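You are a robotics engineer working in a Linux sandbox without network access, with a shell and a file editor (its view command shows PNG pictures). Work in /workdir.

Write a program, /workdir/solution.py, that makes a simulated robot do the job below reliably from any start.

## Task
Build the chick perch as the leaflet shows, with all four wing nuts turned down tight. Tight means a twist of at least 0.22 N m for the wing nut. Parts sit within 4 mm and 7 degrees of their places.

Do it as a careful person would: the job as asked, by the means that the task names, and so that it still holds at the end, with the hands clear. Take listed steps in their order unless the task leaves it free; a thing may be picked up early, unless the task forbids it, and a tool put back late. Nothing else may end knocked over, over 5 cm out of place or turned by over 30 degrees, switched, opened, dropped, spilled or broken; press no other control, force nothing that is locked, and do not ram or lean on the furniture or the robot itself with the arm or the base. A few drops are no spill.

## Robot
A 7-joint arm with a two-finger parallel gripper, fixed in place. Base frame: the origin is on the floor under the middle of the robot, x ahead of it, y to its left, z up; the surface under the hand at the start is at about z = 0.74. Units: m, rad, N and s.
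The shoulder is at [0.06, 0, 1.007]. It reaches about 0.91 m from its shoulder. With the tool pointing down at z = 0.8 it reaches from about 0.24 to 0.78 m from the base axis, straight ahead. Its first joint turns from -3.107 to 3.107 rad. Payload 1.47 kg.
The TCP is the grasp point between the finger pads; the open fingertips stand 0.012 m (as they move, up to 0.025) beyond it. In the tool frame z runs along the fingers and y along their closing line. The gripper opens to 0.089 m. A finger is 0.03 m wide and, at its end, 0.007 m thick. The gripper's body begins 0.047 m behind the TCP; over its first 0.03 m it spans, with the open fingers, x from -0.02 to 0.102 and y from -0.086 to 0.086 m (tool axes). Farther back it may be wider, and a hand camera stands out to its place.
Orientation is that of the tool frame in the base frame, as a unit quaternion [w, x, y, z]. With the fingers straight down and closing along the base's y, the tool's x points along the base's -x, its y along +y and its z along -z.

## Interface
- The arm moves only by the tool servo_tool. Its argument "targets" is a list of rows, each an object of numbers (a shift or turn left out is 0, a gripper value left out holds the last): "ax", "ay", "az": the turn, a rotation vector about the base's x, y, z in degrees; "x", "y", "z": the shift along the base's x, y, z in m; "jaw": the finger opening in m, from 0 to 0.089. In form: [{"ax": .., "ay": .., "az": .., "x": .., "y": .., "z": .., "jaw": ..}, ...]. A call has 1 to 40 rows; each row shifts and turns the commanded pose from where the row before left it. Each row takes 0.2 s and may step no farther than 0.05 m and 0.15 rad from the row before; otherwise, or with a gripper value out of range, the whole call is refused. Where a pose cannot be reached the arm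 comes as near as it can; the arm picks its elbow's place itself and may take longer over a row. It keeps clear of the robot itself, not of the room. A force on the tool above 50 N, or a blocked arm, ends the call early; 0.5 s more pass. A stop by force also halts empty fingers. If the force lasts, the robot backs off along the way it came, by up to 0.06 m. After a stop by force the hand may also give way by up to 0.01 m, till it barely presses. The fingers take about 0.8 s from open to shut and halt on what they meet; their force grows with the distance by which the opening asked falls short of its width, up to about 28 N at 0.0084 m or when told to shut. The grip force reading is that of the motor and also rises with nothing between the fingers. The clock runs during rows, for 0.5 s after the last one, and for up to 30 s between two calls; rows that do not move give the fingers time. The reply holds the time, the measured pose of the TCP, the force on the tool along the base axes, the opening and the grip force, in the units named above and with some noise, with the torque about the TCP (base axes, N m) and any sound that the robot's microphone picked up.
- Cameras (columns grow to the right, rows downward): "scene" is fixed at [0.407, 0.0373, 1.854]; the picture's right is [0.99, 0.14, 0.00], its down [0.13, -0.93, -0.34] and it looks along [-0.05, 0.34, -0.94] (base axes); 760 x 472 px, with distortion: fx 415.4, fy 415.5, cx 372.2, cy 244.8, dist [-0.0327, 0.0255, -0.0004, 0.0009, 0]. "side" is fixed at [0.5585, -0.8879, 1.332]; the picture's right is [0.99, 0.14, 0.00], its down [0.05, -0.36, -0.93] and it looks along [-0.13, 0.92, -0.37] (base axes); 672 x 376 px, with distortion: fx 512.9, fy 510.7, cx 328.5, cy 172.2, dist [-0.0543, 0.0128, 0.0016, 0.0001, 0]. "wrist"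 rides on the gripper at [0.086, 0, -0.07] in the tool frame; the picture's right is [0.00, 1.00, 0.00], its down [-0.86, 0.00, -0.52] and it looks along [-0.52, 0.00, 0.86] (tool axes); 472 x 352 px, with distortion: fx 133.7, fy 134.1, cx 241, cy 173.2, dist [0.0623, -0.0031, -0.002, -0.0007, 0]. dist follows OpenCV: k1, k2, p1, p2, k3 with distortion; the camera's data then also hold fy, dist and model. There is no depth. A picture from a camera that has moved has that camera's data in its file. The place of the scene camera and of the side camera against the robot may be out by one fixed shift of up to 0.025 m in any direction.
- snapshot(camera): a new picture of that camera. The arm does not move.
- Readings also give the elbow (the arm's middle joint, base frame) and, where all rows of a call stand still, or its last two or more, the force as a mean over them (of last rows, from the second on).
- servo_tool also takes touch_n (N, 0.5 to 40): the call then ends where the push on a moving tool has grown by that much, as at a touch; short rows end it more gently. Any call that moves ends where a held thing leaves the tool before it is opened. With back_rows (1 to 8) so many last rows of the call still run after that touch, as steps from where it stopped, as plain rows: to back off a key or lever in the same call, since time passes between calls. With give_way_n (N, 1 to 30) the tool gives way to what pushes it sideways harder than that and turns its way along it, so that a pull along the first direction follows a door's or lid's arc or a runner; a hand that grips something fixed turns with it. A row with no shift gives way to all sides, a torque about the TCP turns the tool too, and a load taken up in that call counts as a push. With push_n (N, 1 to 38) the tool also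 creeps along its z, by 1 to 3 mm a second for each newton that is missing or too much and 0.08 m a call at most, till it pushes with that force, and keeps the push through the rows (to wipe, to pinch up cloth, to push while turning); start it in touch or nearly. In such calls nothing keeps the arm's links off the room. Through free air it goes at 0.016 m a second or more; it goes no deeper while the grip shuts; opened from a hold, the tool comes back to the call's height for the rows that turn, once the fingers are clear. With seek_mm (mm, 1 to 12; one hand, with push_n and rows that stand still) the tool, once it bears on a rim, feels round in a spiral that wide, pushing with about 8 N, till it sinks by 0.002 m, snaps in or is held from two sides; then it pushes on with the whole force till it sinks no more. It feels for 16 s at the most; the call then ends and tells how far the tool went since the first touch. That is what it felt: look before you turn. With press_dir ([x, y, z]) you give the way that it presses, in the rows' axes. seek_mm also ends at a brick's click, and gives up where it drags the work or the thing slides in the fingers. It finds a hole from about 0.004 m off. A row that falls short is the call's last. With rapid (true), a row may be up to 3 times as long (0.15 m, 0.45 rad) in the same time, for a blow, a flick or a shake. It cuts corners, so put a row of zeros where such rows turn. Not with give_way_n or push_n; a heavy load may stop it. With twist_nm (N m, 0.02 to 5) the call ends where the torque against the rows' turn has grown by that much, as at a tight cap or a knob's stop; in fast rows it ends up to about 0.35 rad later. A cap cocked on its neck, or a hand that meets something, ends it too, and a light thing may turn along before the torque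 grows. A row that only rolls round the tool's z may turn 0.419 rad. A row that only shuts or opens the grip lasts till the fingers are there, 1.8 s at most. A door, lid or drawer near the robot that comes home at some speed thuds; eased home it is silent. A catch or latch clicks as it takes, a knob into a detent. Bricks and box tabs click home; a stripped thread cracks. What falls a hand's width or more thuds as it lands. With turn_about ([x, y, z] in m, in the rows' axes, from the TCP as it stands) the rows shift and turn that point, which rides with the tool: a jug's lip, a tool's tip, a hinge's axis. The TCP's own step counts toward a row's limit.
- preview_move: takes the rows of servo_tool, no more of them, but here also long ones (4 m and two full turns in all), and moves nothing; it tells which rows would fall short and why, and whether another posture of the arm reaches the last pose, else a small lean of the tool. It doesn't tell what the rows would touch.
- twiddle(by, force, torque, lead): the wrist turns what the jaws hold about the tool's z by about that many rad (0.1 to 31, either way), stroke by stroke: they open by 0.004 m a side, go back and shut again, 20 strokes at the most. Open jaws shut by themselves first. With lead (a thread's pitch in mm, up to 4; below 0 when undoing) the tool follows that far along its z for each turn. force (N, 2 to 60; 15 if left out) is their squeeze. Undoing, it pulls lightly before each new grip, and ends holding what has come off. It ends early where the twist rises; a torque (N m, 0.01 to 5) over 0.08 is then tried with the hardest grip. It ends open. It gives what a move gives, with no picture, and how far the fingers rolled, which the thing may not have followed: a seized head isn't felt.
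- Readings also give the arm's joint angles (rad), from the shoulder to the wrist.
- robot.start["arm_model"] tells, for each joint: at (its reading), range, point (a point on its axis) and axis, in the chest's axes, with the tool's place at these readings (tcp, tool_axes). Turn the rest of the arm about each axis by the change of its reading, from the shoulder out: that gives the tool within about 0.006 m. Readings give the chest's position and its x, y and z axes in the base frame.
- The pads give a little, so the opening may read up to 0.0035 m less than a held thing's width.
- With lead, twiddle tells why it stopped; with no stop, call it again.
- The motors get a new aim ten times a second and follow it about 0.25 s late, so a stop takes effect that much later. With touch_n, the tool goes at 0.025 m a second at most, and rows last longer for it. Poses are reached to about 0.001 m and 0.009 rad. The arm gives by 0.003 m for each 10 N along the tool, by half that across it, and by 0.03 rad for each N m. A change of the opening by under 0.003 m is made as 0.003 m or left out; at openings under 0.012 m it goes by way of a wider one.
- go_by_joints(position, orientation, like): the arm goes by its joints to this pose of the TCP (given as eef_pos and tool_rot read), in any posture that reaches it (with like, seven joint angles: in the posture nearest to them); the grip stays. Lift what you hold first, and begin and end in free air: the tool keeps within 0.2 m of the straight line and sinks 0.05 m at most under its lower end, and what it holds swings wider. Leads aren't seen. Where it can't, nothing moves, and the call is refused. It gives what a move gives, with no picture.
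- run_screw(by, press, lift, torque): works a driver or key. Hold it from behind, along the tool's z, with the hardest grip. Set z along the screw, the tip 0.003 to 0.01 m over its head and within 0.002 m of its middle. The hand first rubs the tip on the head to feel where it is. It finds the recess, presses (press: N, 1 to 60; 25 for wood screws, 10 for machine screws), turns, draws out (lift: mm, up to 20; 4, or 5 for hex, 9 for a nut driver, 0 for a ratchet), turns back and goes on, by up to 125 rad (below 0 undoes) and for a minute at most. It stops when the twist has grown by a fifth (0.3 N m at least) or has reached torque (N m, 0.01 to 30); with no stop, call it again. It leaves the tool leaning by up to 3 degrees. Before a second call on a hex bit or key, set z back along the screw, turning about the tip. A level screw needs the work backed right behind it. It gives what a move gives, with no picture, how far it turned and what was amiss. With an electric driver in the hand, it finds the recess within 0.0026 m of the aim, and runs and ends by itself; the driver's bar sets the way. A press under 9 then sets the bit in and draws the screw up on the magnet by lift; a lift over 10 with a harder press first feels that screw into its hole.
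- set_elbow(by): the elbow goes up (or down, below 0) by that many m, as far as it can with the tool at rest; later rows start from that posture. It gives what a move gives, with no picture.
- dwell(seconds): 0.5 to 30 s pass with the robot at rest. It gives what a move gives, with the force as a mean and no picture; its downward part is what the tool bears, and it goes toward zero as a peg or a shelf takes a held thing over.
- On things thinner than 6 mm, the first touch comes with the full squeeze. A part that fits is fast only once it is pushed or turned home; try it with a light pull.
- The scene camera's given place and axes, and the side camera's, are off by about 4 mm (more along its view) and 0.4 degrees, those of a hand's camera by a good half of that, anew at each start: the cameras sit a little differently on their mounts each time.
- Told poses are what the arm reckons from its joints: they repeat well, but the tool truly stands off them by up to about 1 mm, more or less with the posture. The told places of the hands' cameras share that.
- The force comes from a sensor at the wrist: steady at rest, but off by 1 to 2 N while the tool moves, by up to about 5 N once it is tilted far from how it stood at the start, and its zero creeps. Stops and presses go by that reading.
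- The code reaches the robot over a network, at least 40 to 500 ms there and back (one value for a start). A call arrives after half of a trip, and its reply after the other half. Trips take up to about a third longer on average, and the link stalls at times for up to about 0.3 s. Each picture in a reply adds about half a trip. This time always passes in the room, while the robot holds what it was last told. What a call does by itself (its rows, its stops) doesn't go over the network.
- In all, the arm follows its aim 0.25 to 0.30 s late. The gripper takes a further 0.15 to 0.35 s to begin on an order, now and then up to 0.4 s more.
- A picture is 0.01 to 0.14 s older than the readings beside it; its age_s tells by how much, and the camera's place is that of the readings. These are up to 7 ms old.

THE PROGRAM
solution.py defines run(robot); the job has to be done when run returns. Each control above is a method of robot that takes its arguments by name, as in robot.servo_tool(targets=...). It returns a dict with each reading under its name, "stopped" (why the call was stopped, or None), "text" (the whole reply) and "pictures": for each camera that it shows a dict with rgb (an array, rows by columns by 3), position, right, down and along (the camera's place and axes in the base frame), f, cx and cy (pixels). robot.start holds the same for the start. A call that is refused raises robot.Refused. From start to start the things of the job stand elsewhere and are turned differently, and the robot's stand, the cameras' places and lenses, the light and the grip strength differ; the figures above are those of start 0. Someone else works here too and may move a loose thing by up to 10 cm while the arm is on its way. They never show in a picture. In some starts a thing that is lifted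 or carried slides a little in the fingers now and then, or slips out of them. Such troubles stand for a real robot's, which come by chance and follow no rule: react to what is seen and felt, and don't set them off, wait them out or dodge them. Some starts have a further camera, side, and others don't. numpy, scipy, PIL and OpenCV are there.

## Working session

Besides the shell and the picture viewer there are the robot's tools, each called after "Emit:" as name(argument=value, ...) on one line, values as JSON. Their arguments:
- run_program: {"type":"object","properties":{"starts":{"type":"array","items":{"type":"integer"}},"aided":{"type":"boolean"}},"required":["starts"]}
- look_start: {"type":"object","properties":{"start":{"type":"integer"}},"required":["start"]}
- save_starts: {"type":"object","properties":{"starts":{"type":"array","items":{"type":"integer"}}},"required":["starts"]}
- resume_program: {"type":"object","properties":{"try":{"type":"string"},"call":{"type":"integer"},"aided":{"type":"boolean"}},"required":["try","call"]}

Start 0 reads:
clock: 0.0
eef_pos: [0.4197, 0.3312, 1.0402]
tool_rot: [0.001, -0.001, 1.0, 0.001]
contact_force: [0.0, 0.0, 0.0]
wrist_torque: [0.0, 0.0, 0.0]
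finger_gap: 0.089
gripper_force: 0.1
joint angles: [0.712, 0.03, 0.031, 1.796, -0.002, 1.312, -2.398]
elbow: [0.105, 0.041, 1.298]
chest position: [-0.0, -0.0, 1.0071]
chest axes: [[1.0, 0.0, 0.0], [0.0, 1.0, 0.0], [0.0, 0.0, 1.0]]
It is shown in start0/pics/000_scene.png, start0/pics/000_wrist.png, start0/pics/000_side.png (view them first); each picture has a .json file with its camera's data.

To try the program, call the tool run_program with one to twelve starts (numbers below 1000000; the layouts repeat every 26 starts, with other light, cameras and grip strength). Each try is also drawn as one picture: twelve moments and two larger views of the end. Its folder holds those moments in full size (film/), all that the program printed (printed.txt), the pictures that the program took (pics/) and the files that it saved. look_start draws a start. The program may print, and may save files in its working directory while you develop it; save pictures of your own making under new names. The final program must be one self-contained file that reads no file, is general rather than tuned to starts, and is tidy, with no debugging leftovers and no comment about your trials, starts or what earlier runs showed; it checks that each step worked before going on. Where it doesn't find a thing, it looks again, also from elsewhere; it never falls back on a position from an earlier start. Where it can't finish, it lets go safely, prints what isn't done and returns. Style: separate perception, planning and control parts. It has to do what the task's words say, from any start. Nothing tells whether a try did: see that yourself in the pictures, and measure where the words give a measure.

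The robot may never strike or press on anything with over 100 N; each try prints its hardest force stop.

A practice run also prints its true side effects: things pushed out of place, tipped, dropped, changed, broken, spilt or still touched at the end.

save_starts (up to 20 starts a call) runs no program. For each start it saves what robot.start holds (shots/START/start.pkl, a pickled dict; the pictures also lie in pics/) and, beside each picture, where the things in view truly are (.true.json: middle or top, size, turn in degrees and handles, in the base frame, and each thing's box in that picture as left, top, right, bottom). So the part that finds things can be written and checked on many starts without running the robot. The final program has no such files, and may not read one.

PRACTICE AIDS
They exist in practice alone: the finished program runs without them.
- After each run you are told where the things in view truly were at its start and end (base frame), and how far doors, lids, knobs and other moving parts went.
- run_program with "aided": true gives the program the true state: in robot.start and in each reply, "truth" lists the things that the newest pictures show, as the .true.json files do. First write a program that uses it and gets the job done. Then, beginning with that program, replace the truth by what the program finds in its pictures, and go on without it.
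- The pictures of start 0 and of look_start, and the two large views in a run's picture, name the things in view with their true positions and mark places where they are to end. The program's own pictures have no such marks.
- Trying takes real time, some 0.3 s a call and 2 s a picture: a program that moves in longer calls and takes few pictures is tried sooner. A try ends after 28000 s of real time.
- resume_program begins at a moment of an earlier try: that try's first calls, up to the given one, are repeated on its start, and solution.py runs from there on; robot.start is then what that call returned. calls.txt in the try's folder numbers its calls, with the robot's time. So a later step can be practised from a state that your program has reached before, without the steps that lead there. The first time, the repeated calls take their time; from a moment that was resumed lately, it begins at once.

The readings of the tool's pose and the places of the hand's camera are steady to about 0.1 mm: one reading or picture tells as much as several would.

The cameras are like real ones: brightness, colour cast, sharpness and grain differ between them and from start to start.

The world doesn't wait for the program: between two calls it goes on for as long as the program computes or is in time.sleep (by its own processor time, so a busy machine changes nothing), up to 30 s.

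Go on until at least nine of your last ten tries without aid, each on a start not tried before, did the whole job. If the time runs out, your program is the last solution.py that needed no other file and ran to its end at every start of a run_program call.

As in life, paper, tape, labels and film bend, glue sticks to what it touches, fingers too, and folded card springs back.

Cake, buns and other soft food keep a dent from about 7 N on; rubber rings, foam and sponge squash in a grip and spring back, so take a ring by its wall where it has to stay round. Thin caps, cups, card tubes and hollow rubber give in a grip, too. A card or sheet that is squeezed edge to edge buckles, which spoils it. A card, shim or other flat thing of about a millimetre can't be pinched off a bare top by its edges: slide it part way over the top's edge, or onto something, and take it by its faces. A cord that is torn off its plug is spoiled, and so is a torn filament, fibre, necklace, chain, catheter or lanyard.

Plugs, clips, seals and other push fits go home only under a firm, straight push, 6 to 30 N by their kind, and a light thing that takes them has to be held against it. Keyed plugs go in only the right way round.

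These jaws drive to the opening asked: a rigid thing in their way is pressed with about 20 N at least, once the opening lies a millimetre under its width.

```bash
cd /workdir; ls -laR . | head -50; nproc; free -g; python3 -c "import cv2, numpy, scipy; print(cv2.__version__, numpy.__version__, scipy.__version__)"; python3 --version
```

```text
.:
total 16
drwxr-xr-x  4 agent agent 4096 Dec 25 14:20 .
drwxr-xr-x 22 root  root  4096 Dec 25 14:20 ..
drwxr-xr-x  2 agent agent 4096 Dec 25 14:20 pics
drwxr-xr-x  3 agent agent 4096 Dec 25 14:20 start0

./pics:
total 8
drwxr-xr-x 2 agent agent 4096 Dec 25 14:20 .
drwxr-xr-x 4 agent agent 4096 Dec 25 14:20 ..

./start0:
total 12
drwxr-xr-x 3 agent agent 4096 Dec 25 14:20 .
drwxr-xr-x 4 agent agent 4096 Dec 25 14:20 ..
drwxr-xr-x 2 agent agent 4096 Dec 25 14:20 pics

./start0/pics:
total 1132
drwxr-xr-x 2 agent agent   4096 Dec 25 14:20 .
drwxr-xr-x 3 agent agent   4096 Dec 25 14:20 ..
-rw-r--r-- 1 agent agent    274 Jan  1  1970 000_scene.json
-rw-r--r-- 1 agent agent 516134 Jan  1  1970 000_scene.png
-rw-r--r-- 1 agent agent    273 Jan  1  1970 000_side.json
-rw-r--r-- 1 agent agent 334745 Jan  1  1970 000_side.png
-rw-r--r-- 1 agent agent    273 Jan  1  1970 000_wrist.json
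-rw-r--r-- 1 agent agent 279465 Jan  1  1970 000_wrist.png
2
               total        used        free      shared  buff/cache   available
Mem:               3           0           3           0           0           3
Swap:              0           0           0
4.12.0 2.3.5 1.16.1
Python 3.13.15
```

View /workdir/start0/pics/000_scene.png

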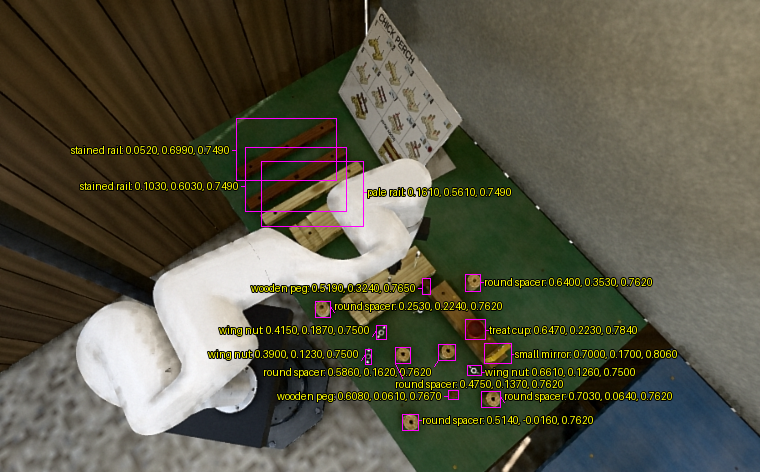

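View /workdir/start0/pics/000_wrist.png

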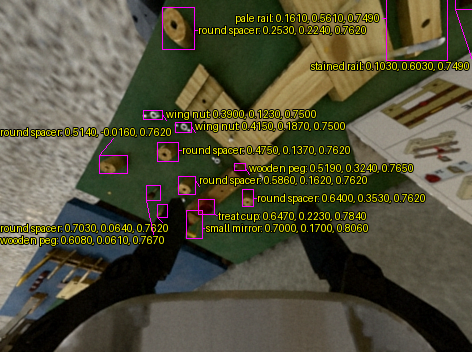

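View /workdir/start0/pics/000_side.png

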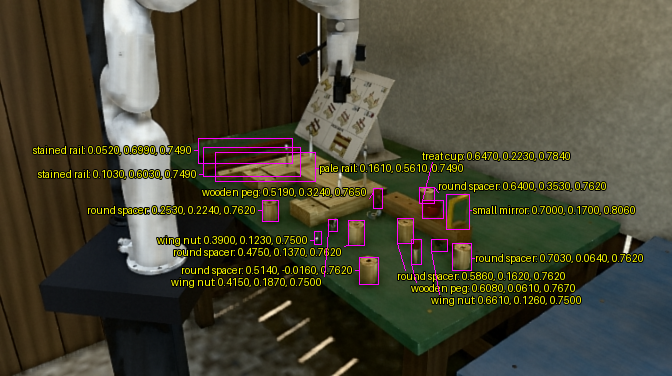

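Emit:
save_starts(starts=[0,1,2,3,4,5,6,7,8,9,10,11,12])

```text
shots/0: start.pkl, pics/000_scene.true.json, pics/000_wrist.true.json, pics/000_side.true.json
shots/1: start.pkl, pics/000_scene.true.json, pics/000_wrist.true.json, pics/000_side.true.json
shots/2: start.pkl, pics/000_scene.true.json, pics/000_wrist.true.json, pics/000_side.true.json
shots/3: start.pkl, pics/000_scene.true.json, pics/000_wrist.true.json, pics/000_side.true.json
shots/4: start.pkl, pics/000_scene.true.json, pics/000_wrist.true.json, pics/000_side.true.json
shots/5: start.pkl, pics/000_scene.true.json, pics/000_wrist.true.json, pics/000_side.true.json
shots/6: start.pkl, pics/000_scene.true.json, pics/000_wrist.true.json, pics/000_side.true.json
shots/7: start.pkl, pics/000_scene.true.json, pics/000_wrist.true.json, pics/000_side.true.json
shots/8: start.pkl, pics/000_scene.true.json, pics/000_wrist.true.json, pics/000_side.true.json
shots/9: start.pkl, pics/000_scene.true.json, pics/000_wrist.true.json, pics/000_side.true.json
shots/10: start.pkl, pics/000_scene.true.json, pics/000_wrist.true.json, pics/000_side.true.json
shots/11: start.pkl, pics/000_scene.true.json, pics/000_wrist.true.json, pics/000_side.true.json
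shots/12: start.pkl, pics/000_scene.true.json, pics/000_wrist.true.json, pics/000_side.true.json
```

```bash
cd /workdir; cat start0/pics/*.json; ls -R shots | head -40
```

```text
{"position": [0.407, 0.0373, 1.854], "right": [0.9898, 0.1428, 0.0], "down": [0.1342, -0.9298, -0.3426], "along": [-0.0489, 0.3391, -0.9395], "f": 415.4, "cx": 372.2, "cy": 244.8, "fy": 415.5, "dist": [-0.0327, 0.0255, -0.0004, 0.0009, 0], "model": "radial", "age_s": 0.067}{"position": [0.5585, -0.8879, 1.332], "right": [0.99, 0.1411, 0.0], "down": [0.0519, -0.3642, -0.9299], "along": [-0.1312, 0.9206, -0.3679], "f": 512.9, "cx": 328.5, "cy": 172.2, "fy": 510.7, "dist": [-0.0543, 0.0128, 0.0016, 0.0001, 0], "model": "radial", "age_s": 0.062}{"position": [0.3332, 0.3305, 1.1109], "right": [0.0005, 1.0, 0.0011], "down": [0.8553, -0.001, 0.5181], "along": [0.5181, 0.0006, -0.8553], "f": 133.7, "cx": 241.0, "cy": 173.2, "fy": 134.1, "dist": [0.0623, -0.0031, -0.002, -0.0007, 0], "model": "radial", "age_s": 0.045}shots:
0
1
10
11
12
2
3
4
5
6
7
8
9

shots/0:
pics
start.pkl

shots/0/pics:
000_scene.json
000_scene.png
000_scene.true.json
000_side.json
000_side.png
000_side.true.json
000_wrist.json
000_wrist.png
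000_wrist.true.json

shots/1:
pics
start.pkl

shots/1/pics:
000_scene.json
000_scene.png
000_scene.true.json
000_side.json
000_side.png
```

```bash
cd /workdir; cat shots/0/pics/000_scene.true.json; echo; python3 -c "
import pickle
d=pickle.load(open('shots/0/start.pkl','rb'))
for k,v in d.items():
    if k=='pictures':
        for c,p in v.items():
            print(c,{a:(b.shape if a=='rgb' else b) for a,b in p.items()})
    else: print(k,v)
"
```

```text
{"time_s": 0.0, "things": [{"name": "pale rail", "centre": [0.161, 0.561, 0.749], "size": [0.33, 0.034, 0.019], "yaw": 41.0, "tilt": 0, "foot_top_z": [0.74, 0.759], "box": [261, 161, 363, 226]}, {"name": "stained rail", "centre": [0.103, 0.603, 0.749], "size": [0.33, 0.034, 0.019], "yaw": 42.0, "tilt": 0, "foot_top_z": [0.74, 0.759], "box": [245, 147, 346, 211]}, {"name": "stained rail", "centre": [0.052, 0.699, 0.749], "size": [0.33, 0.034, 0.019], "yaw": 42.0, "tilt": 0, "foot_top_z": [0.74, 0.759], "box": [236, 118, 336, 180]}, {"name": "round spacer", "centre": [0.64, 0.353, 0.762], "size": [0.035, 0.035, 0.045], "yaw": -178.0, "tilt": 0, "foot_top_z": [0.74, 0.785], "box": [465, 274, 480, 291]}, {"name": "round spacer", "centre": [0.514, -0.016, 0.762], "size": [0.035, 0.035, 0.045], "yaw": -54.0, "tilt": 0, "foot_top_z": [0.74, 0.785], "box": [402, 414, 418, 430]}, {"name": "round spacer", "centre": [0.703, 0.064, 0.762], "size": [0.035, 0.035, 0.045], "yaw": -164.0, "tilt": 0, "foot_top_z": [0.74, 0.785], "box": [481, 391, 500, 407]}, {"name": "round spacer", "centre": [0.253, 0.224, 0.762], "size": [0.035, 0.035, 0.045], "yaw": 76.0, "tilt": 0, "foot_top_z": [0.74, 0.785], "box": [315, 301, 330, 317]}, {"name": "round spacer", "centre": [0.586, 0.162, 0.762], "size": [0.035, 0.035, 0.045], "yaw": 90.0, "tilt":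 0, "foot_top_z": [0.74, 0.785], "box": [438, 344, 455, 360]}, {"name": "round spacer", "centre": [0.475, 0.137, 0.762], "size": [0.035, 0.035, 0.045], "yaw": 125.0, "tilt": 0, "foot_top_z": [0.74, 0.785], "box": [395, 347, 410, 363]}, {"name": "wooden peg", "centre": [0.519, 0.324, 0.765], "size": [0.019, 0.019, 0.055], "yaw": 5.0, "tilt": 32, "foot_top_z": [0.734, 0.795], "box": [422, 278, 430, 294]}, {"name": "wooden peg", "centre": [0.608, 0.061, 0.767], "size": [0.019, 0.019, 0.055], "yaw": -56.0, "tilt": 0, "foot_top_z": [0.74, 0.795], "box": [448, 390, 458, 399]}, {"name": "treat cup", "centre": [0.647, 0.223, 0.784], "size": [0.046, 0.046, 0.043], "yaw": -45.0, "tilt": 0, "foot_top_z": [0.763, 0.806], "box": [465, 319, 485, 339]}, {"name": "small mirror", "centre": [0.7, 0.17, 0.806], "size": [0.056, 0.012, 0.087], "yaw": 45.0, "tilt": 0, "foot_top_z": [0.763, 0.85], "box": [484, 343, 511, 363]}, {"name": "wing nut", "centre": [0.415, 0.187, 0.75], "size": [0.039, 0.018, 0.021], "yaw": -114.0, "tilt": 0, "foot_top_z": [0.74, 0.761], "box": [376, 325, 386, 339]}, {"name": "wing nut", "centre": [0.661, 0.126, 0.75], "size": [0.039, 0.018, 0.021], "yaw": -28.0, "tilt": 0, "foot_top_z": [0.74, 0.761], "box": [467, 365, 481, 375]}, {"name": "wing nut", "centre": [0.39, 0.123, 0.75], "size": [0.039, 0.018, 0.021], "yaw": -88.0, "tilt": 0, "foot_top_z": [0.74, 0.761], "box": [365, 349, 371, 364]}]}
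stopped None
text clock: 0.0
eef_pos: [0.4197, 0.3312, 1.0402]
tool_rot: [0.001, -0.001, 1.0, 0.001]
contact_force: [0.0, 0.0, 0.0]
wrist_torque: [0.0, 0.0, 0.0]
finger_gap: 0.089
gripper_force: 0.1
joint angles: [0.712, 0.03, 0.031, 1.796, -0.002, 1.312, -2.398]
elbow: [0.105, 0.041, 1.298]
chest position: [-0.0, -0.0, 1.0071]
chest axes: [[1.0, 0.0, 0.0], [0.0, 1.0, 0.0], [0.0, 0.0, 1.0]]
clock 0.0
eef_pos [0.4197, 0.3312, 1.0402]
tool_rot [0.001, -0.001, 1.0, 0.001]
contact_force [0.0, 0.0, 0.0]
wrist_torque [0.0, 0.0, 0.0]
finger_gap 0.089
gripper_force 0.1
joint angles [0.712, 0.03, 0.031, 1.796, -0.002, 1.312, -2.398]
elbow [0.105, 0.041, 1.298]
chest position [-0.0, -0.0, 1.0071]
chest axes [[1.0, 0.0, 0.0], [0.0, 1.0, 0.0], [0.0, 0.0, 1.0]]
scene {'position': array([0.407 , 0.0373, 1.854 ]), 'right': array([0.9898, 0.1428, 0.    ]), 'down': array([ 0.1342, -0.9298, -0.3426]), 'along': array([-0.0489,  0.3391, -0.9395]), 'f': 415.4, 'cx': 372.2, 'cy': 244.8, 'fy': 415.5, 'dist': array([-0.0327,  0.0255, -0.0004,  0.0009,  0.    ]), 'model': 'radial', 'age_s': 0.067, 'rgb': (472, 760, 3)}
wrist {'position': array([0.3332, 0.3305, 1.1109]), 'right': array([5.0e-04, 1.0e+00, 1.1e-03]), 'down': array([ 0.8553, -0.001 ,  0.5181]), 'along': array([ 5.181e-01,  6.000e-04, -8.553e-01]), 'f': 133.7, 'cx': 241.0, 'cy': 173.2, 'fy': 134.1, 'dist': array([ 0.0623, -0.0031, -0.002 , -0.0007,  0.    ]), 'model': 'radial', 'age_s': 0.045, 'rgb': (352, 472, 3)}
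side {'position': array([ 0.5585, -0.8879,  1.332 ]), 'right': array([0.99  , 0.1411, 0.    ]), 'down': array([ 0.0519, -0.3642, -0.9299]), 'along': array([-0.1312,  0.9206, -0.3679]), 'f': 512.9, 'cx': 328.5, 'cy': 172.2, 'fy': 510.7, 'dist': array([-0.0543,  0.0128,  0.0016,  0.0001,  0.    ]), 'model': 'radial', 'age_s': 0.062, 'rgb': (376, 672, 3)}
arm_model {'at': [0.71227, 0.03019, 0.03229, 1.79594, -0.00087, 1.31301, -2.39791], 'range': [[-3.05433, 3.05433], [-2.02458, 2.05949], [-3.05433, 3.05433], [-0.05236, 3.15905], [-3.05433, 3.05433], [-1.65806, 3.10669], [-3.05433, 3.05433]], 'point': [[0.06, 0.0, 0.0], [0.06, 0.0, 0.0], [0.0667, 0.0058, 0.2929], [0.1053, 0.0414, 0.2913], [0.3634, 0.2792, 0.2798], [0.3634, 0.2792, 0.2798], [0.4194, 0.3309, 0.1829]], 'axis': [[0.0, 0.0, 1.0], [-0.6536, 0.7568, 0.0], [0.0229, 0.0198, 0.9995], [-0.6777, 0.7354, 0.001], [0.7114, 0.6559, -0.2526], [-0.6778, 0.7352, 0.0001], [0.0017, 0.0017, -1.0]], 'slides': [False, False, False, False, False, False, False], 'tcp': [0.4197, 0.3311, 0.0331], 'tool_axes': [[-1.0, -0.0011, -0.0017], [-0.0011, 1.0, 0.0017], [0.0017, 0.0017, -1.0]]}
```

Emit:
save_starts(starts=[13,14,15,16,17,18,19,20,21,22,23,24,25])

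```text
shots/13: start.pkl, pics/000_scene.true.json, pics/000_wrist.true.json, pics/000_side.true.json
shots/14: start.pkl, pics/000_scene.true.json, pics/000_wrist.true.json, pics/000_side.true.json
shots/15: start.pkl, pics/000_scene.true.json, pics/000_wrist.true.json, pics/000_side.true.json
shots/16: start.pkl, pics/000_scene.true.json, pics/000_wrist.true.json, pics/000_side.true.json
shots/17: start.pkl, pics/000_scene.true.json, pics/000_wrist.true.json, pics/000_side.true.json
shots/18: start.pkl, pics/000_scene.true.json, pics/000_wrist.true.json, pics/000_side.true.json
shots/19: start.pkl, pics/000_scene.true.json, pics/000_wrist.true.json, pics/000_side.true.json
shots/20: start.pkl, pics/000_scene.true.json, pics/000_wrist.true.json, pics/000_side.true.json
shots/21: start.pkl, pics/000_scene.true.json, pics/000_wrist.true.json, pics/000_side.true.json
shots/22: start.pkl, pics/000_scene.true.json, pics/000_wrist.true.json, pics/000_side.true.json
shots/23: start.pkl, pics/000_scene.true.json, pics/000_wrist.true.json, pics/000_side.true.json
shots/24: start.pkl, pics/000_scene.true.json, pics/000_wrist.true.json, pics/000_side.true.json
shots/25: start.pkl, pics/000_scene.true.json, pics/000_wrist.true.json, pics/000_side.true.json
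```

```bash
cd /workdir; mkdir -p v; python3 -c "
import pickle,cv2,numpy as np
for s in range(26):
    d=pickle.load(open(f'shots/{s}/start.pkl','rb'))
    print(s,d['eef_pos'],d['tool_rot'],{c:(p['rgb'].shape[:2],round(p['f']),np.round(p['position'],2).tolist()) for c,p in d['pictures'].items()})
d=pickle.load(open('shots/0/start.pkl','rb'))
im=d['pictures']['scene']['rgb'][:,:,::-1]
cv2.imwrite('v/a.png',cv2.resize(im[0:450,200:560],None,fx=3,fy=3,interpolation=cv2.INTER_CUBIC))
im=d['pictures']['side']['rgb'][:,:,::-1]
cv2.imwrite('v/b.png',cv2.resize(im[50:300,180:500],None,fx=4,fy=4,interpolation=cv2.INTER_CUBIC))
im=d['pictures']['wrist']['rgb'][:,:,::-1]
cv2.imwrite('v/c.png',cv2.resize(im,None,fx=3,fy=3,interpolation=cv2.INTER_CUBIC))
"
```

```text
0 [0.4197, 0.3312, 1.0402] [0.001, -0.001, 1.0, 0.001] {'scene': ((472, 760), 415, [0.41, 0.04, 1.85]), 'wrist': ((352, 472), 134, [0.33, 0.33, 1.11]), 'side': ((376, 672), 513, [0.56, -0.89, 1.33])}
1 [0.3954, -0.2408, 1.084] [0.0, 0.0, 1.0, 0.0] {'scene': ((472, 760), 501, [0.17, 0.31, 1.89]), 'wrist': ((352, 472), 134, [0.31, -0.24, 1.15]), 'side': ((376, 672), 493, [-0.06, -0.68, 1.27])}
2 [0.2591, 0.3446, 1.0015] [0.001, 0.0, 1.0, -0.001] {'scene': ((472, 760), 432, [0.24, 0.02, 1.82]), 'wrist': ((352, 472), 134, [0.17, 0.34, 1.07]), 'side': ((376, 672), 513, [0.65, -0.85, 1.28])}
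3 [0.3663, 0.1716, 1.0735] [0.0, 0.001, 1.0, 0.0] {'scene': ((472, 760), 460, [-0.12, 0.36, 1.86]), 'wrist': ((352, 472), 134, [0.28, 0.17, 1.14]), 'side': ((376, 672), 513, [0.57, -0.51, 1.13])}
4 [0.4373, -0.1519, 1.0356] [0.0, 0.0, 1.0, 0.0] {'scene': ((472, 760), 404, [0.24, 0.29, 1.89]), 'wrist': ((352, 472), 134, [0.35, -0.15, 1.11]), 'side': ((376, 672), 513, [0.25, -1.11, 1.39])}
5 [0.4475, -0.2446, 1.0862] [0.0, -0.001, 1.0, 0.0] {'scene': ((472, 760), 458, [0.19, 0.3, 1.85]), 'wrist': ((352, 472), 134, [0.36, -0.24, 1.16]), 'side': ((376, 672), 498, [-0.03, -0.68, 1.21])}
6 [0.4608, -0.0417, 1.0155] [-0.001, 0.0, 1.0, -0.001] {'scene': ((472, 760), 598, [0.26, 0.03, 1.91]), 'wrist': ((352, 472), 134, [0.38, -0.04, 1.09]), 'side': ((376, 672), 508, [0.03, -0.8, 1.13])}
7 [0.3984, 0.2354, 1.0341] [-0.001, -0.001, 1.0, -0.001] {'scene': ((472, 760), 499, [0.23, 0.13, 1.83]), 'wrist': ((352, 472), 134, [0.31, 0.24, 1.1]), 'side': ((376, 672), 442, [0.12, -0.68, 1.19])}
8 [0.409, -0.2165, 1.0454] [0.0, 0.0, 1.0, 0.0] {'scene': ((472, 760), 419, [0.49, -0.04, 1.83]), 'wrist': ((352, 472), 134, [0.32, -0.22, 1.12]), 'side': ((376, 672), 513, [1.12, -0.64, 1.45])}
9 [0.2548, -0.2709, 1.004] [0.0, -0.001, 1.0, -0.002] {'scene': ((472, 760), 624, [0.1, 0.23, 1.9]), 'wrist': ((352, 472), 134, [0.17, -0.27, 1.07]), 'side': ((376, 672), 513, [-0.13, -0.7, 1.1])}
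10 [0.4618, -0.2109, 1.0509] [0.0, -0.001, 1.0, 0.0] {'scene': ((472, 760), 627, [0.16, 0.14, 1.9]), 'wrist': ((352, 472), 134, [0.38, -0.21, 1.12]), 'side': ((376, 672), 458, [0.63, -0.56, 1.25])}
11 [0.4441, 0.1947, 1.0422] [0.0, 0.0, 1.0, 0.0] {'scene': ((472, 760), 627, [-0.24, 0.34, 2.14]), 'wrist': ((352, 472), 134, [0.36, 0.2, 1.11]), 'side': ((376, 672), 513, [0.55, -0.84, 1.29])}
12 [0.3697, 0.1602, 1.008] [0.0, 0.0, 1.0, 0.001] {'scene': ((472, 760), 404, [0.05, 0.49, 1.82]), 'wrist': ((352, 472), 134, [0.28, 0.16, 1.08]), 'side': ((376, 672), 513, [0.47, -0.53, 1.1])}
13 [0.4557, -0.083, 1.0738] [0.0, 0.0, 1.0, 0.0] {'scene': ((472, 760), 430, [0.25, -0.08, 1.94]), 'wrist': ((352, 472), 134, [0.37, -0.08, 1.14]), 'side': ((376, 672), 513, [-0.07, -0.75, 1.2])}
14 [0.1915, 0.3642, 1.0655] [-0.001, 0.001, 1.0, 0.0] {'scene': ((472, 760), 564, [0.16, 0.12, 1.84]), 'wrist': ((352, 472), 134, [0.11, 0.36, 1.14]), 'side': ((376, 672), 513, [0.25, -0.5, 1.18])}
15 [0.4409, 0.0561, 1.0864] [0.0, -0.002, 1.0, 0.001] {'scene': ((472, 760), 566, [-0.08, 0.35, 1.91]), 'wrist': ((352, 472), 134, [0.36, 0.06, 1.16]), 'side': ((376, 672), 513, [0.28, -0.97, 1.37])}
16 [0.4894, -0.2136, 0.9975] [0.0, 0.0, 1.0, 0.0] {'scene': ((472, 760), 372, [0.49, 0.29, 1.94]), 'wrist': ((352, 472), 134, [0.4, -0.21, 1.07]), 'side': ((376, 672), 508, [-0.17, -0.58, 1.27])}
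17 [0.4889, 0.0038, 0.9991] [0.001, 0.0, 1.0, -0.001] {'scene': ((472, 760), 525, [0.11, 0.23, 1.89]), 'wrist': ((352, 472), 134, [0.4, 0.0, 1.07]), 'side': ((376, 672), 459, [0.87, -0.2, 1.31])}
18 [0.2067, 0.3099, 1.0392] [-0.001, 0.002, 1.0, 0.001] {'scene': ((472, 760), 592, [0.27, -0.03, 2.21]), 'wrist': ((352, 472), 134, [0.12, 0.31, 1.11]), 'side': ((376, 672), 469, [0.73, -0.46, 1.18])}
19 [0.4584, -0.0664, 1.0953] [-0.001, -0.001, 1.0, 0.001] {'scene': ((472, 760), 627, [-0.09, -0.04, 2.2]), 'wrist': ((352, 472), 134, [0.37, -0.07, 1.17]), 'side': ((376, 672), 513, [-0.13, -0.72, 1.32])}
20 [0.3219, -0.2859, 1.0664] [0.0, 0.0, 1.0, 0.0] {'scene': ((472, 760), 627, [0.17, 0.1, 1.9]), 'wrist': ((352, 472), 134, [0.24, -0.29, 1.14]), 'side': ((376, 672), 474, [-0.02, -0.76, 1.31])}
21 [0.3842, -0.0064, 1.0918] [0.0, 0.0, 1.0, 0.0] {'scene': ((472, 760), 413, [0.31, 0.09, 1.88]), 'wrist': ((352, 472), 134, [0.3, -0.01, 1.16]), 'side': ((376, 672), 409, [0.83, -0.36, 1.32])}
22 [0.0888, 0.4886, 1.0159] [0.0, 0.0, 1.0, 0.0] {'scene': ((472, 760), 398, [0.16, 0.09, 1.86]), 'wrist': ((352, 472), 134, [0.0, 0.49, 1.09]), 'side': ((376, 672), 513, [0.27, -0.54, 1.18])}
23 [0.4458, 0.1228, 1.0265] [-0.001, 0.002, 1.0, 0.0] {'scene': ((472, 760), 471, [-0.09, 0.44, 1.86]), 'wrist': ((352, 472), 134, [0.36, 0.12, 1.1]), 'side': ((376, 672), 513, [0.34, -0.5, 1.14])}
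24 [0.458, -0.0662, 1.0348] [0.0, -0.001, 1.0, 0.0] {'scene': ((472, 760), 549, [0.45, -0.18, 2.27]), 'wrist': ((352, 472), 134, [0.37, -0.07, 1.11]), 'side': ((376, 672), 470, [0.01, -0.77, 1.33])}
25 [0.4337, 0.3117, 0.9956] [0.0, 0.001, 1.0, 0.0] {'scene': ((472, 760), 626, [0.24, -0.08, 2.16]), 'wrist': ((352, 472), 134, [0.35, 0.31, 1.07]), 'side': ((376, 672), 513, [0.66, -0.78, 1.45])}
```

View /workdir/v/a.png

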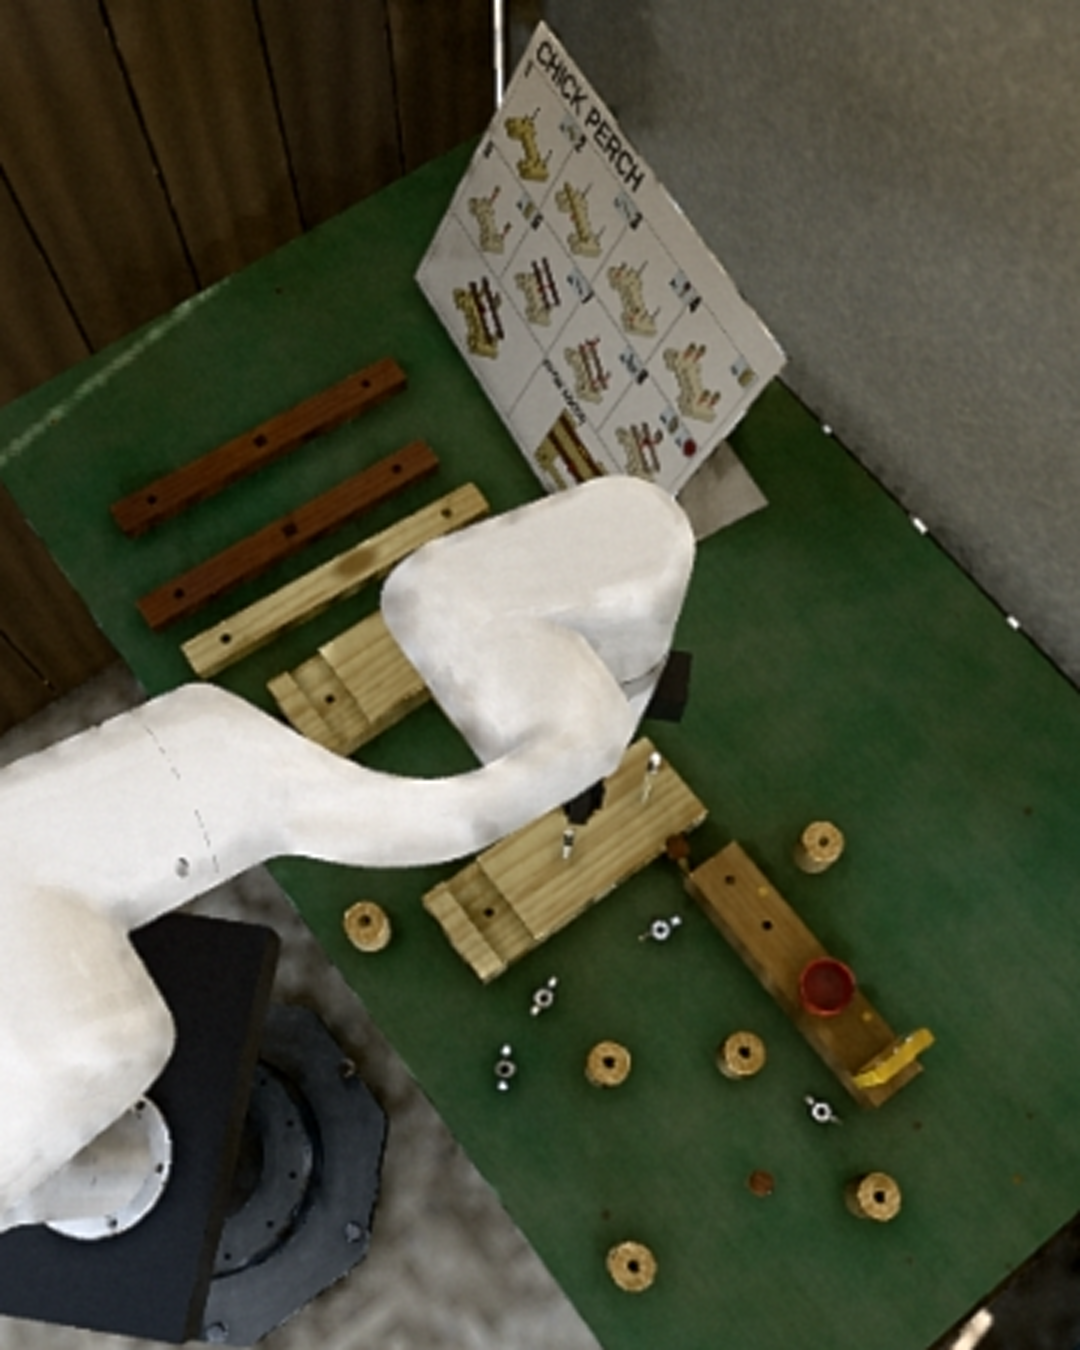

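View /workdir/v/b.png

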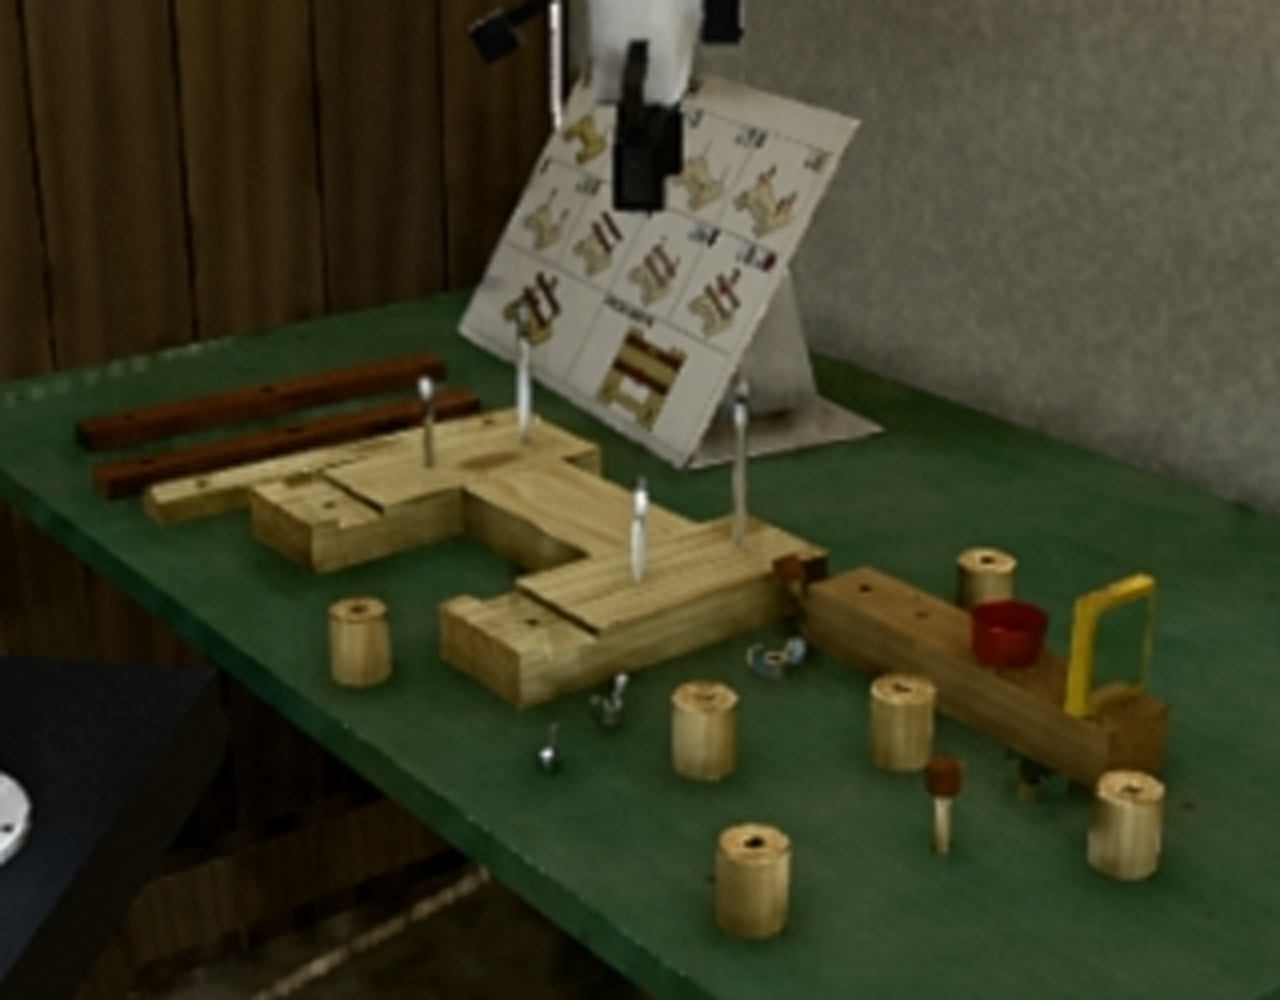

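View /workdir/v/c.png

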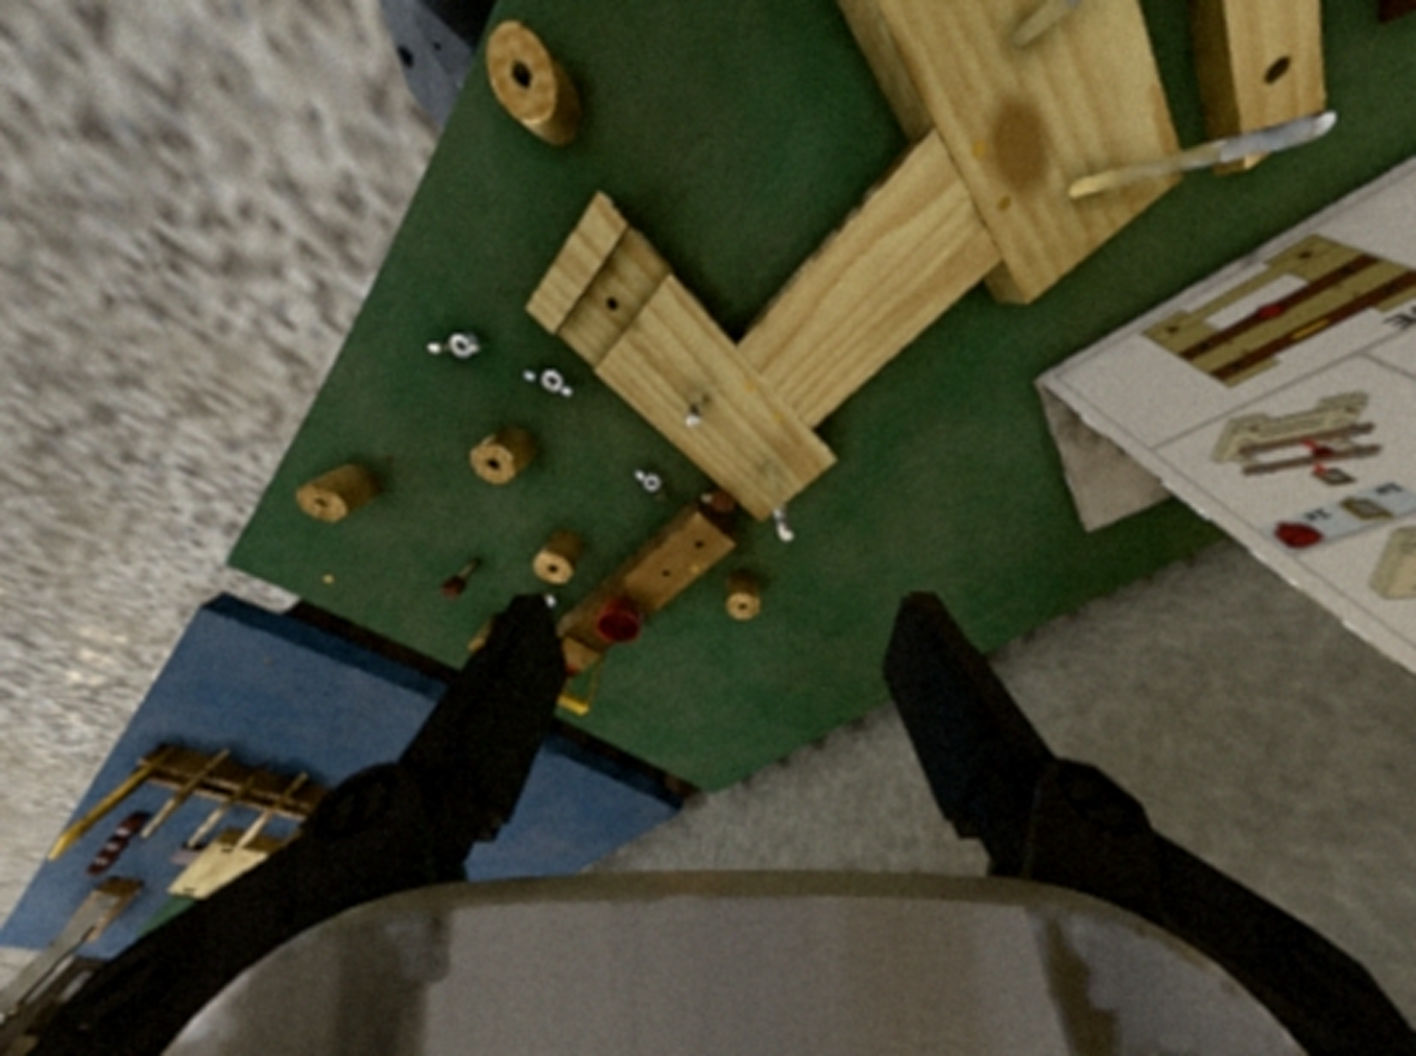

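```bash
cd /workdir; python3 -c "
import pickle,cv2,numpy as np
for g in range(0,26,6):
    ims=[]
    for s in range(g,g+6):
        if s<26:
            d=pickle.load(open(f'shots/{s}/start.pkl','rb'))
            im=d['pictures']['scene']['rgb'][:,:,::-1].copy()
            cv2.putText(im,str(s),(10,30),0,1,(0,255,255),2)
        else: im=np.zeros((472,760,3),np.uint8)
        ims.append(im)
    cv2.imwrite(f'v/g{g}.png',np.vstack([np.hstack(ims[i:i+2]) for i in (0,2,4)]))
"
python3 - <<'E'
import json
for s in range(26):
    th={}
    for c in ('scene','side','wrist'):
        for t in json.load(open(f'/workdir/shots/{s}/pics/000_{c}.true.json'))['things']:
            th[(t['name'],tuple(t['centre']))]=t
    from collections import Counter
    print(s,dict(Counter(k[0] for k in th)), [(t['name'],t['tilt'],t['centre'][2]) for t in th.values() if t['tilt'] or t['name']=='wooden peg'])
E
```

```text
0 {'pale rail': 1, 'stained rail': 2, 'round spacer': 6, 'wooden peg': 2, 'treat cup': 1, 'small mirror': 1, 'wing nut': 3} [('wooden peg', 32, 0.765), ('wooden peg', 0, 0.767)]
1 {'pale rail': 1, 'stained rail': 2, 'round spacer': 6, 'wooden peg': 2, 'treat cup': 1, 'small mirror': 1, 'wing nut': 3} [('wooden peg', 5, 0.77), ('wooden peg', 0, 0.767)]
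2 {'pale rail': 1, 'stained rail': 2, 'round spacer': 6, 'wooden peg': 2, 'treat cup': 1, 'small mirror': 1, 'wing nut': 3} [('wooden peg', 0, 0.767), ('wooden peg', 0, 0.767)]
3 {'pale rail': 1, 'stained rail': 2, 'round spacer': 6, 'wooden peg': 2, 'treat cup': 1, 'small mirror': 1, 'wing nut': 3} [('wooden peg', 0, 0.767), ('wooden peg', 0, 0.767)]
4 {'pale rail': 1, 'stained rail': 2, 'round spacer': 6, 'wooden peg': 2, 'treat cup': 1, 'small mirror': 1, 'wing nut': 3} [('wooden peg', 0, 0.767), ('wooden peg', 0, 0.767)]
5 {'pale rail': 1, 'stained rail': 2, 'round spacer': 6, 'wooden peg': 2, 'treat cup': 1, 'small mirror': 1, 'wing nut': 3} [('wooden peg', 0, 0.767), ('wooden peg', 0, 0.767)]
6 {'pale rail': 1, 'stained rail': 2, 'round spacer': 6, 'wooden peg': 2, 'treat cup': 1, 'small mirror': 1, 'wing nut': 3} [('wooden peg', 0, 0.767), ('wooden peg', 0, 0.767)]
7 {'pale rail': 1, 'stained rail': 2, 'round spacer': 6, 'wooden peg': 2, 'treat cup': 1, 'small mirror': 1, 'wing nut': 3} [('wooden peg', 0, 0.767), ('wooden peg', 0, 0.767)]
8 {'pale rail': 1, 'stained rail': 2, 'round spacer': 6, 'wooden peg': 2, 'treat cup': 1, 'small mirror': 1, 'wing nut': 3} [('wooden peg', 0, 0.767), ('wooden peg', 0, 0.767)]
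9 {'pale rail': 1, 'stained rail': 2, 'round spacer': 6, 'wooden peg': 2, 'treat cup': 1, 'small mirror': 1, 'wing nut': 3} [('wooden peg', 0, 0.767), ('wooden peg', 0, 0.767)]
10 {'pale rail': 1, 'stained rail': 2, 'round spacer': 6, 'wooden peg': 2, 'treat cup': 1, 'small mirror': 1, 'wing nut': 3} [('wooden peg', 0, 0.767), ('wooden peg', 0, 0.767)]
11 {'pale rail': 1, 'stained rail': 2, 'round spacer': 6, 'wooden peg': 2, 'treat cup': 1, 'small mirror': 1, 'wing nut': 3} [('wooden peg', 0, 0.767), ('wooden peg', 0, 0.767)]
12 {'pale rail': 1, 'stained rail': 2, 'round spacer': 6, 'wooden peg': 2, 'treat cup': 1, 'small mirror': 1, 'wing nut': 3} [('wooden peg', 0, 0.767), ('wooden peg', 0, 0.767)]
13 {'pale rail': 1, 'stained rail': 2, 'round spacer': 6, 'wooden peg': 2, 'treat cup': 1, 'small mirror': 1, 'wing nut': 3} [('wooden peg', 3, 0.77), ('wooden peg', 0, 0.767)]
14 {'pale rail': 1, 'stained rail': 2, 'round spacer': 6, 'wooden peg': 2, 'treat cup': 1, 'small mirror': 1, 'wing nut': 3} [('wooden peg', 0, 0.767), ('wooden peg', 0, 0.767)]
15 {'pale rail': 1, 'stained rail': 2, 'round spacer': 6, 'wooden peg': 2, 'treat cup': 1, 'small mirror': 1, 'wing nut': 3} [('wooden peg', 0, 0.767), ('wooden peg', 0, 0.767)]
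16 {'pale rail': 1, 'stained rail': 2, 'round spacer': 6, 'wooden peg': 2, 'treat cup': 1, 'small mirror': 1, 'wing nut': 3} [('wooden peg', 0, 0.767), ('wooden peg', 3, 0.77)]
17 {'pale rail': 1, 'stained rail': 2, 'round spacer': 6, 'wooden peg': 2, 'treat cup': 1, 'small mirror': 1, 'wing nut': 3} [('wooden peg', 0, 0.767), ('wooden peg', 0, 0.767)]
18 {'pale rail': 1, 'stained rail': 2, 'round spacer': 6, 'wooden peg': 2, 'treat cup': 1, 'small mirror': 1, 'wing nut': 3} [('wooden peg', 0, 0.767), ('wooden peg', 0, 0.767)]
19 {'pale rail': 1, 'stained rail': 2, 'round spacer': 6, 'wooden peg': 2, 'treat cup': 1, 'small mirror': 1, 'wing nut': 3} [('wooden peg', 0, 0.767), ('wooden peg', 0, 0.767)]
20 {'pale rail': 1, 'stained rail': 2, 'round spacer': 6, 'wooden peg': 2, 'treat cup': 1, 'small mirror': 1, 'wing nut': 3} [('wooden peg', 0, 0.767), ('wooden peg', 0, 0.767)]
21 {'pale rail': 1, 'stained rail': 2, 'round spacer': 6, 'wooden peg': 2, 'treat cup': 1, 'small mirror': 1, 'wing nut': 3} [('wooden peg', 0, 0.767), ('wooden peg', 0, 0.767)]
22 {'pale rail': 1, 'stained rail': 2, 'round spacer': 6, 'wooden peg': 2, 'treat cup': 1, 'small mirror': 1, 'wing nut': 3} [('wooden peg', 0, 0.767), ('wooden peg', 0, 0.767)]
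23 {'pale rail': 1, 'stained rail': 2, 'round spacer': 6, 'wooden peg': 2, 'treat cup': 1, 'small mirror': 1, 'wing nut': 3} [('wooden peg', 0, 0.767), ('wooden peg', 0, 0.767)]
24 {'pale rail': 1, 'stained rail': 2, 'round spacer': 6, 'wooden peg': 2, 'treat cup': 1, 'small mirror': 1, 'wing nut': 3} [('wooden peg', 0, 0.767), ('wooden peg', 0, 0.767)]
25 {'pale rail': 1, 'stained rail': 2, 'round spacer': 6, 'wooden peg': 2, 'treat cup': 1, 'small mirror': 1, 'wing nut': 3} [('wooden peg', 0, 0.767), ('wooden peg', 0, 0.767)]
```

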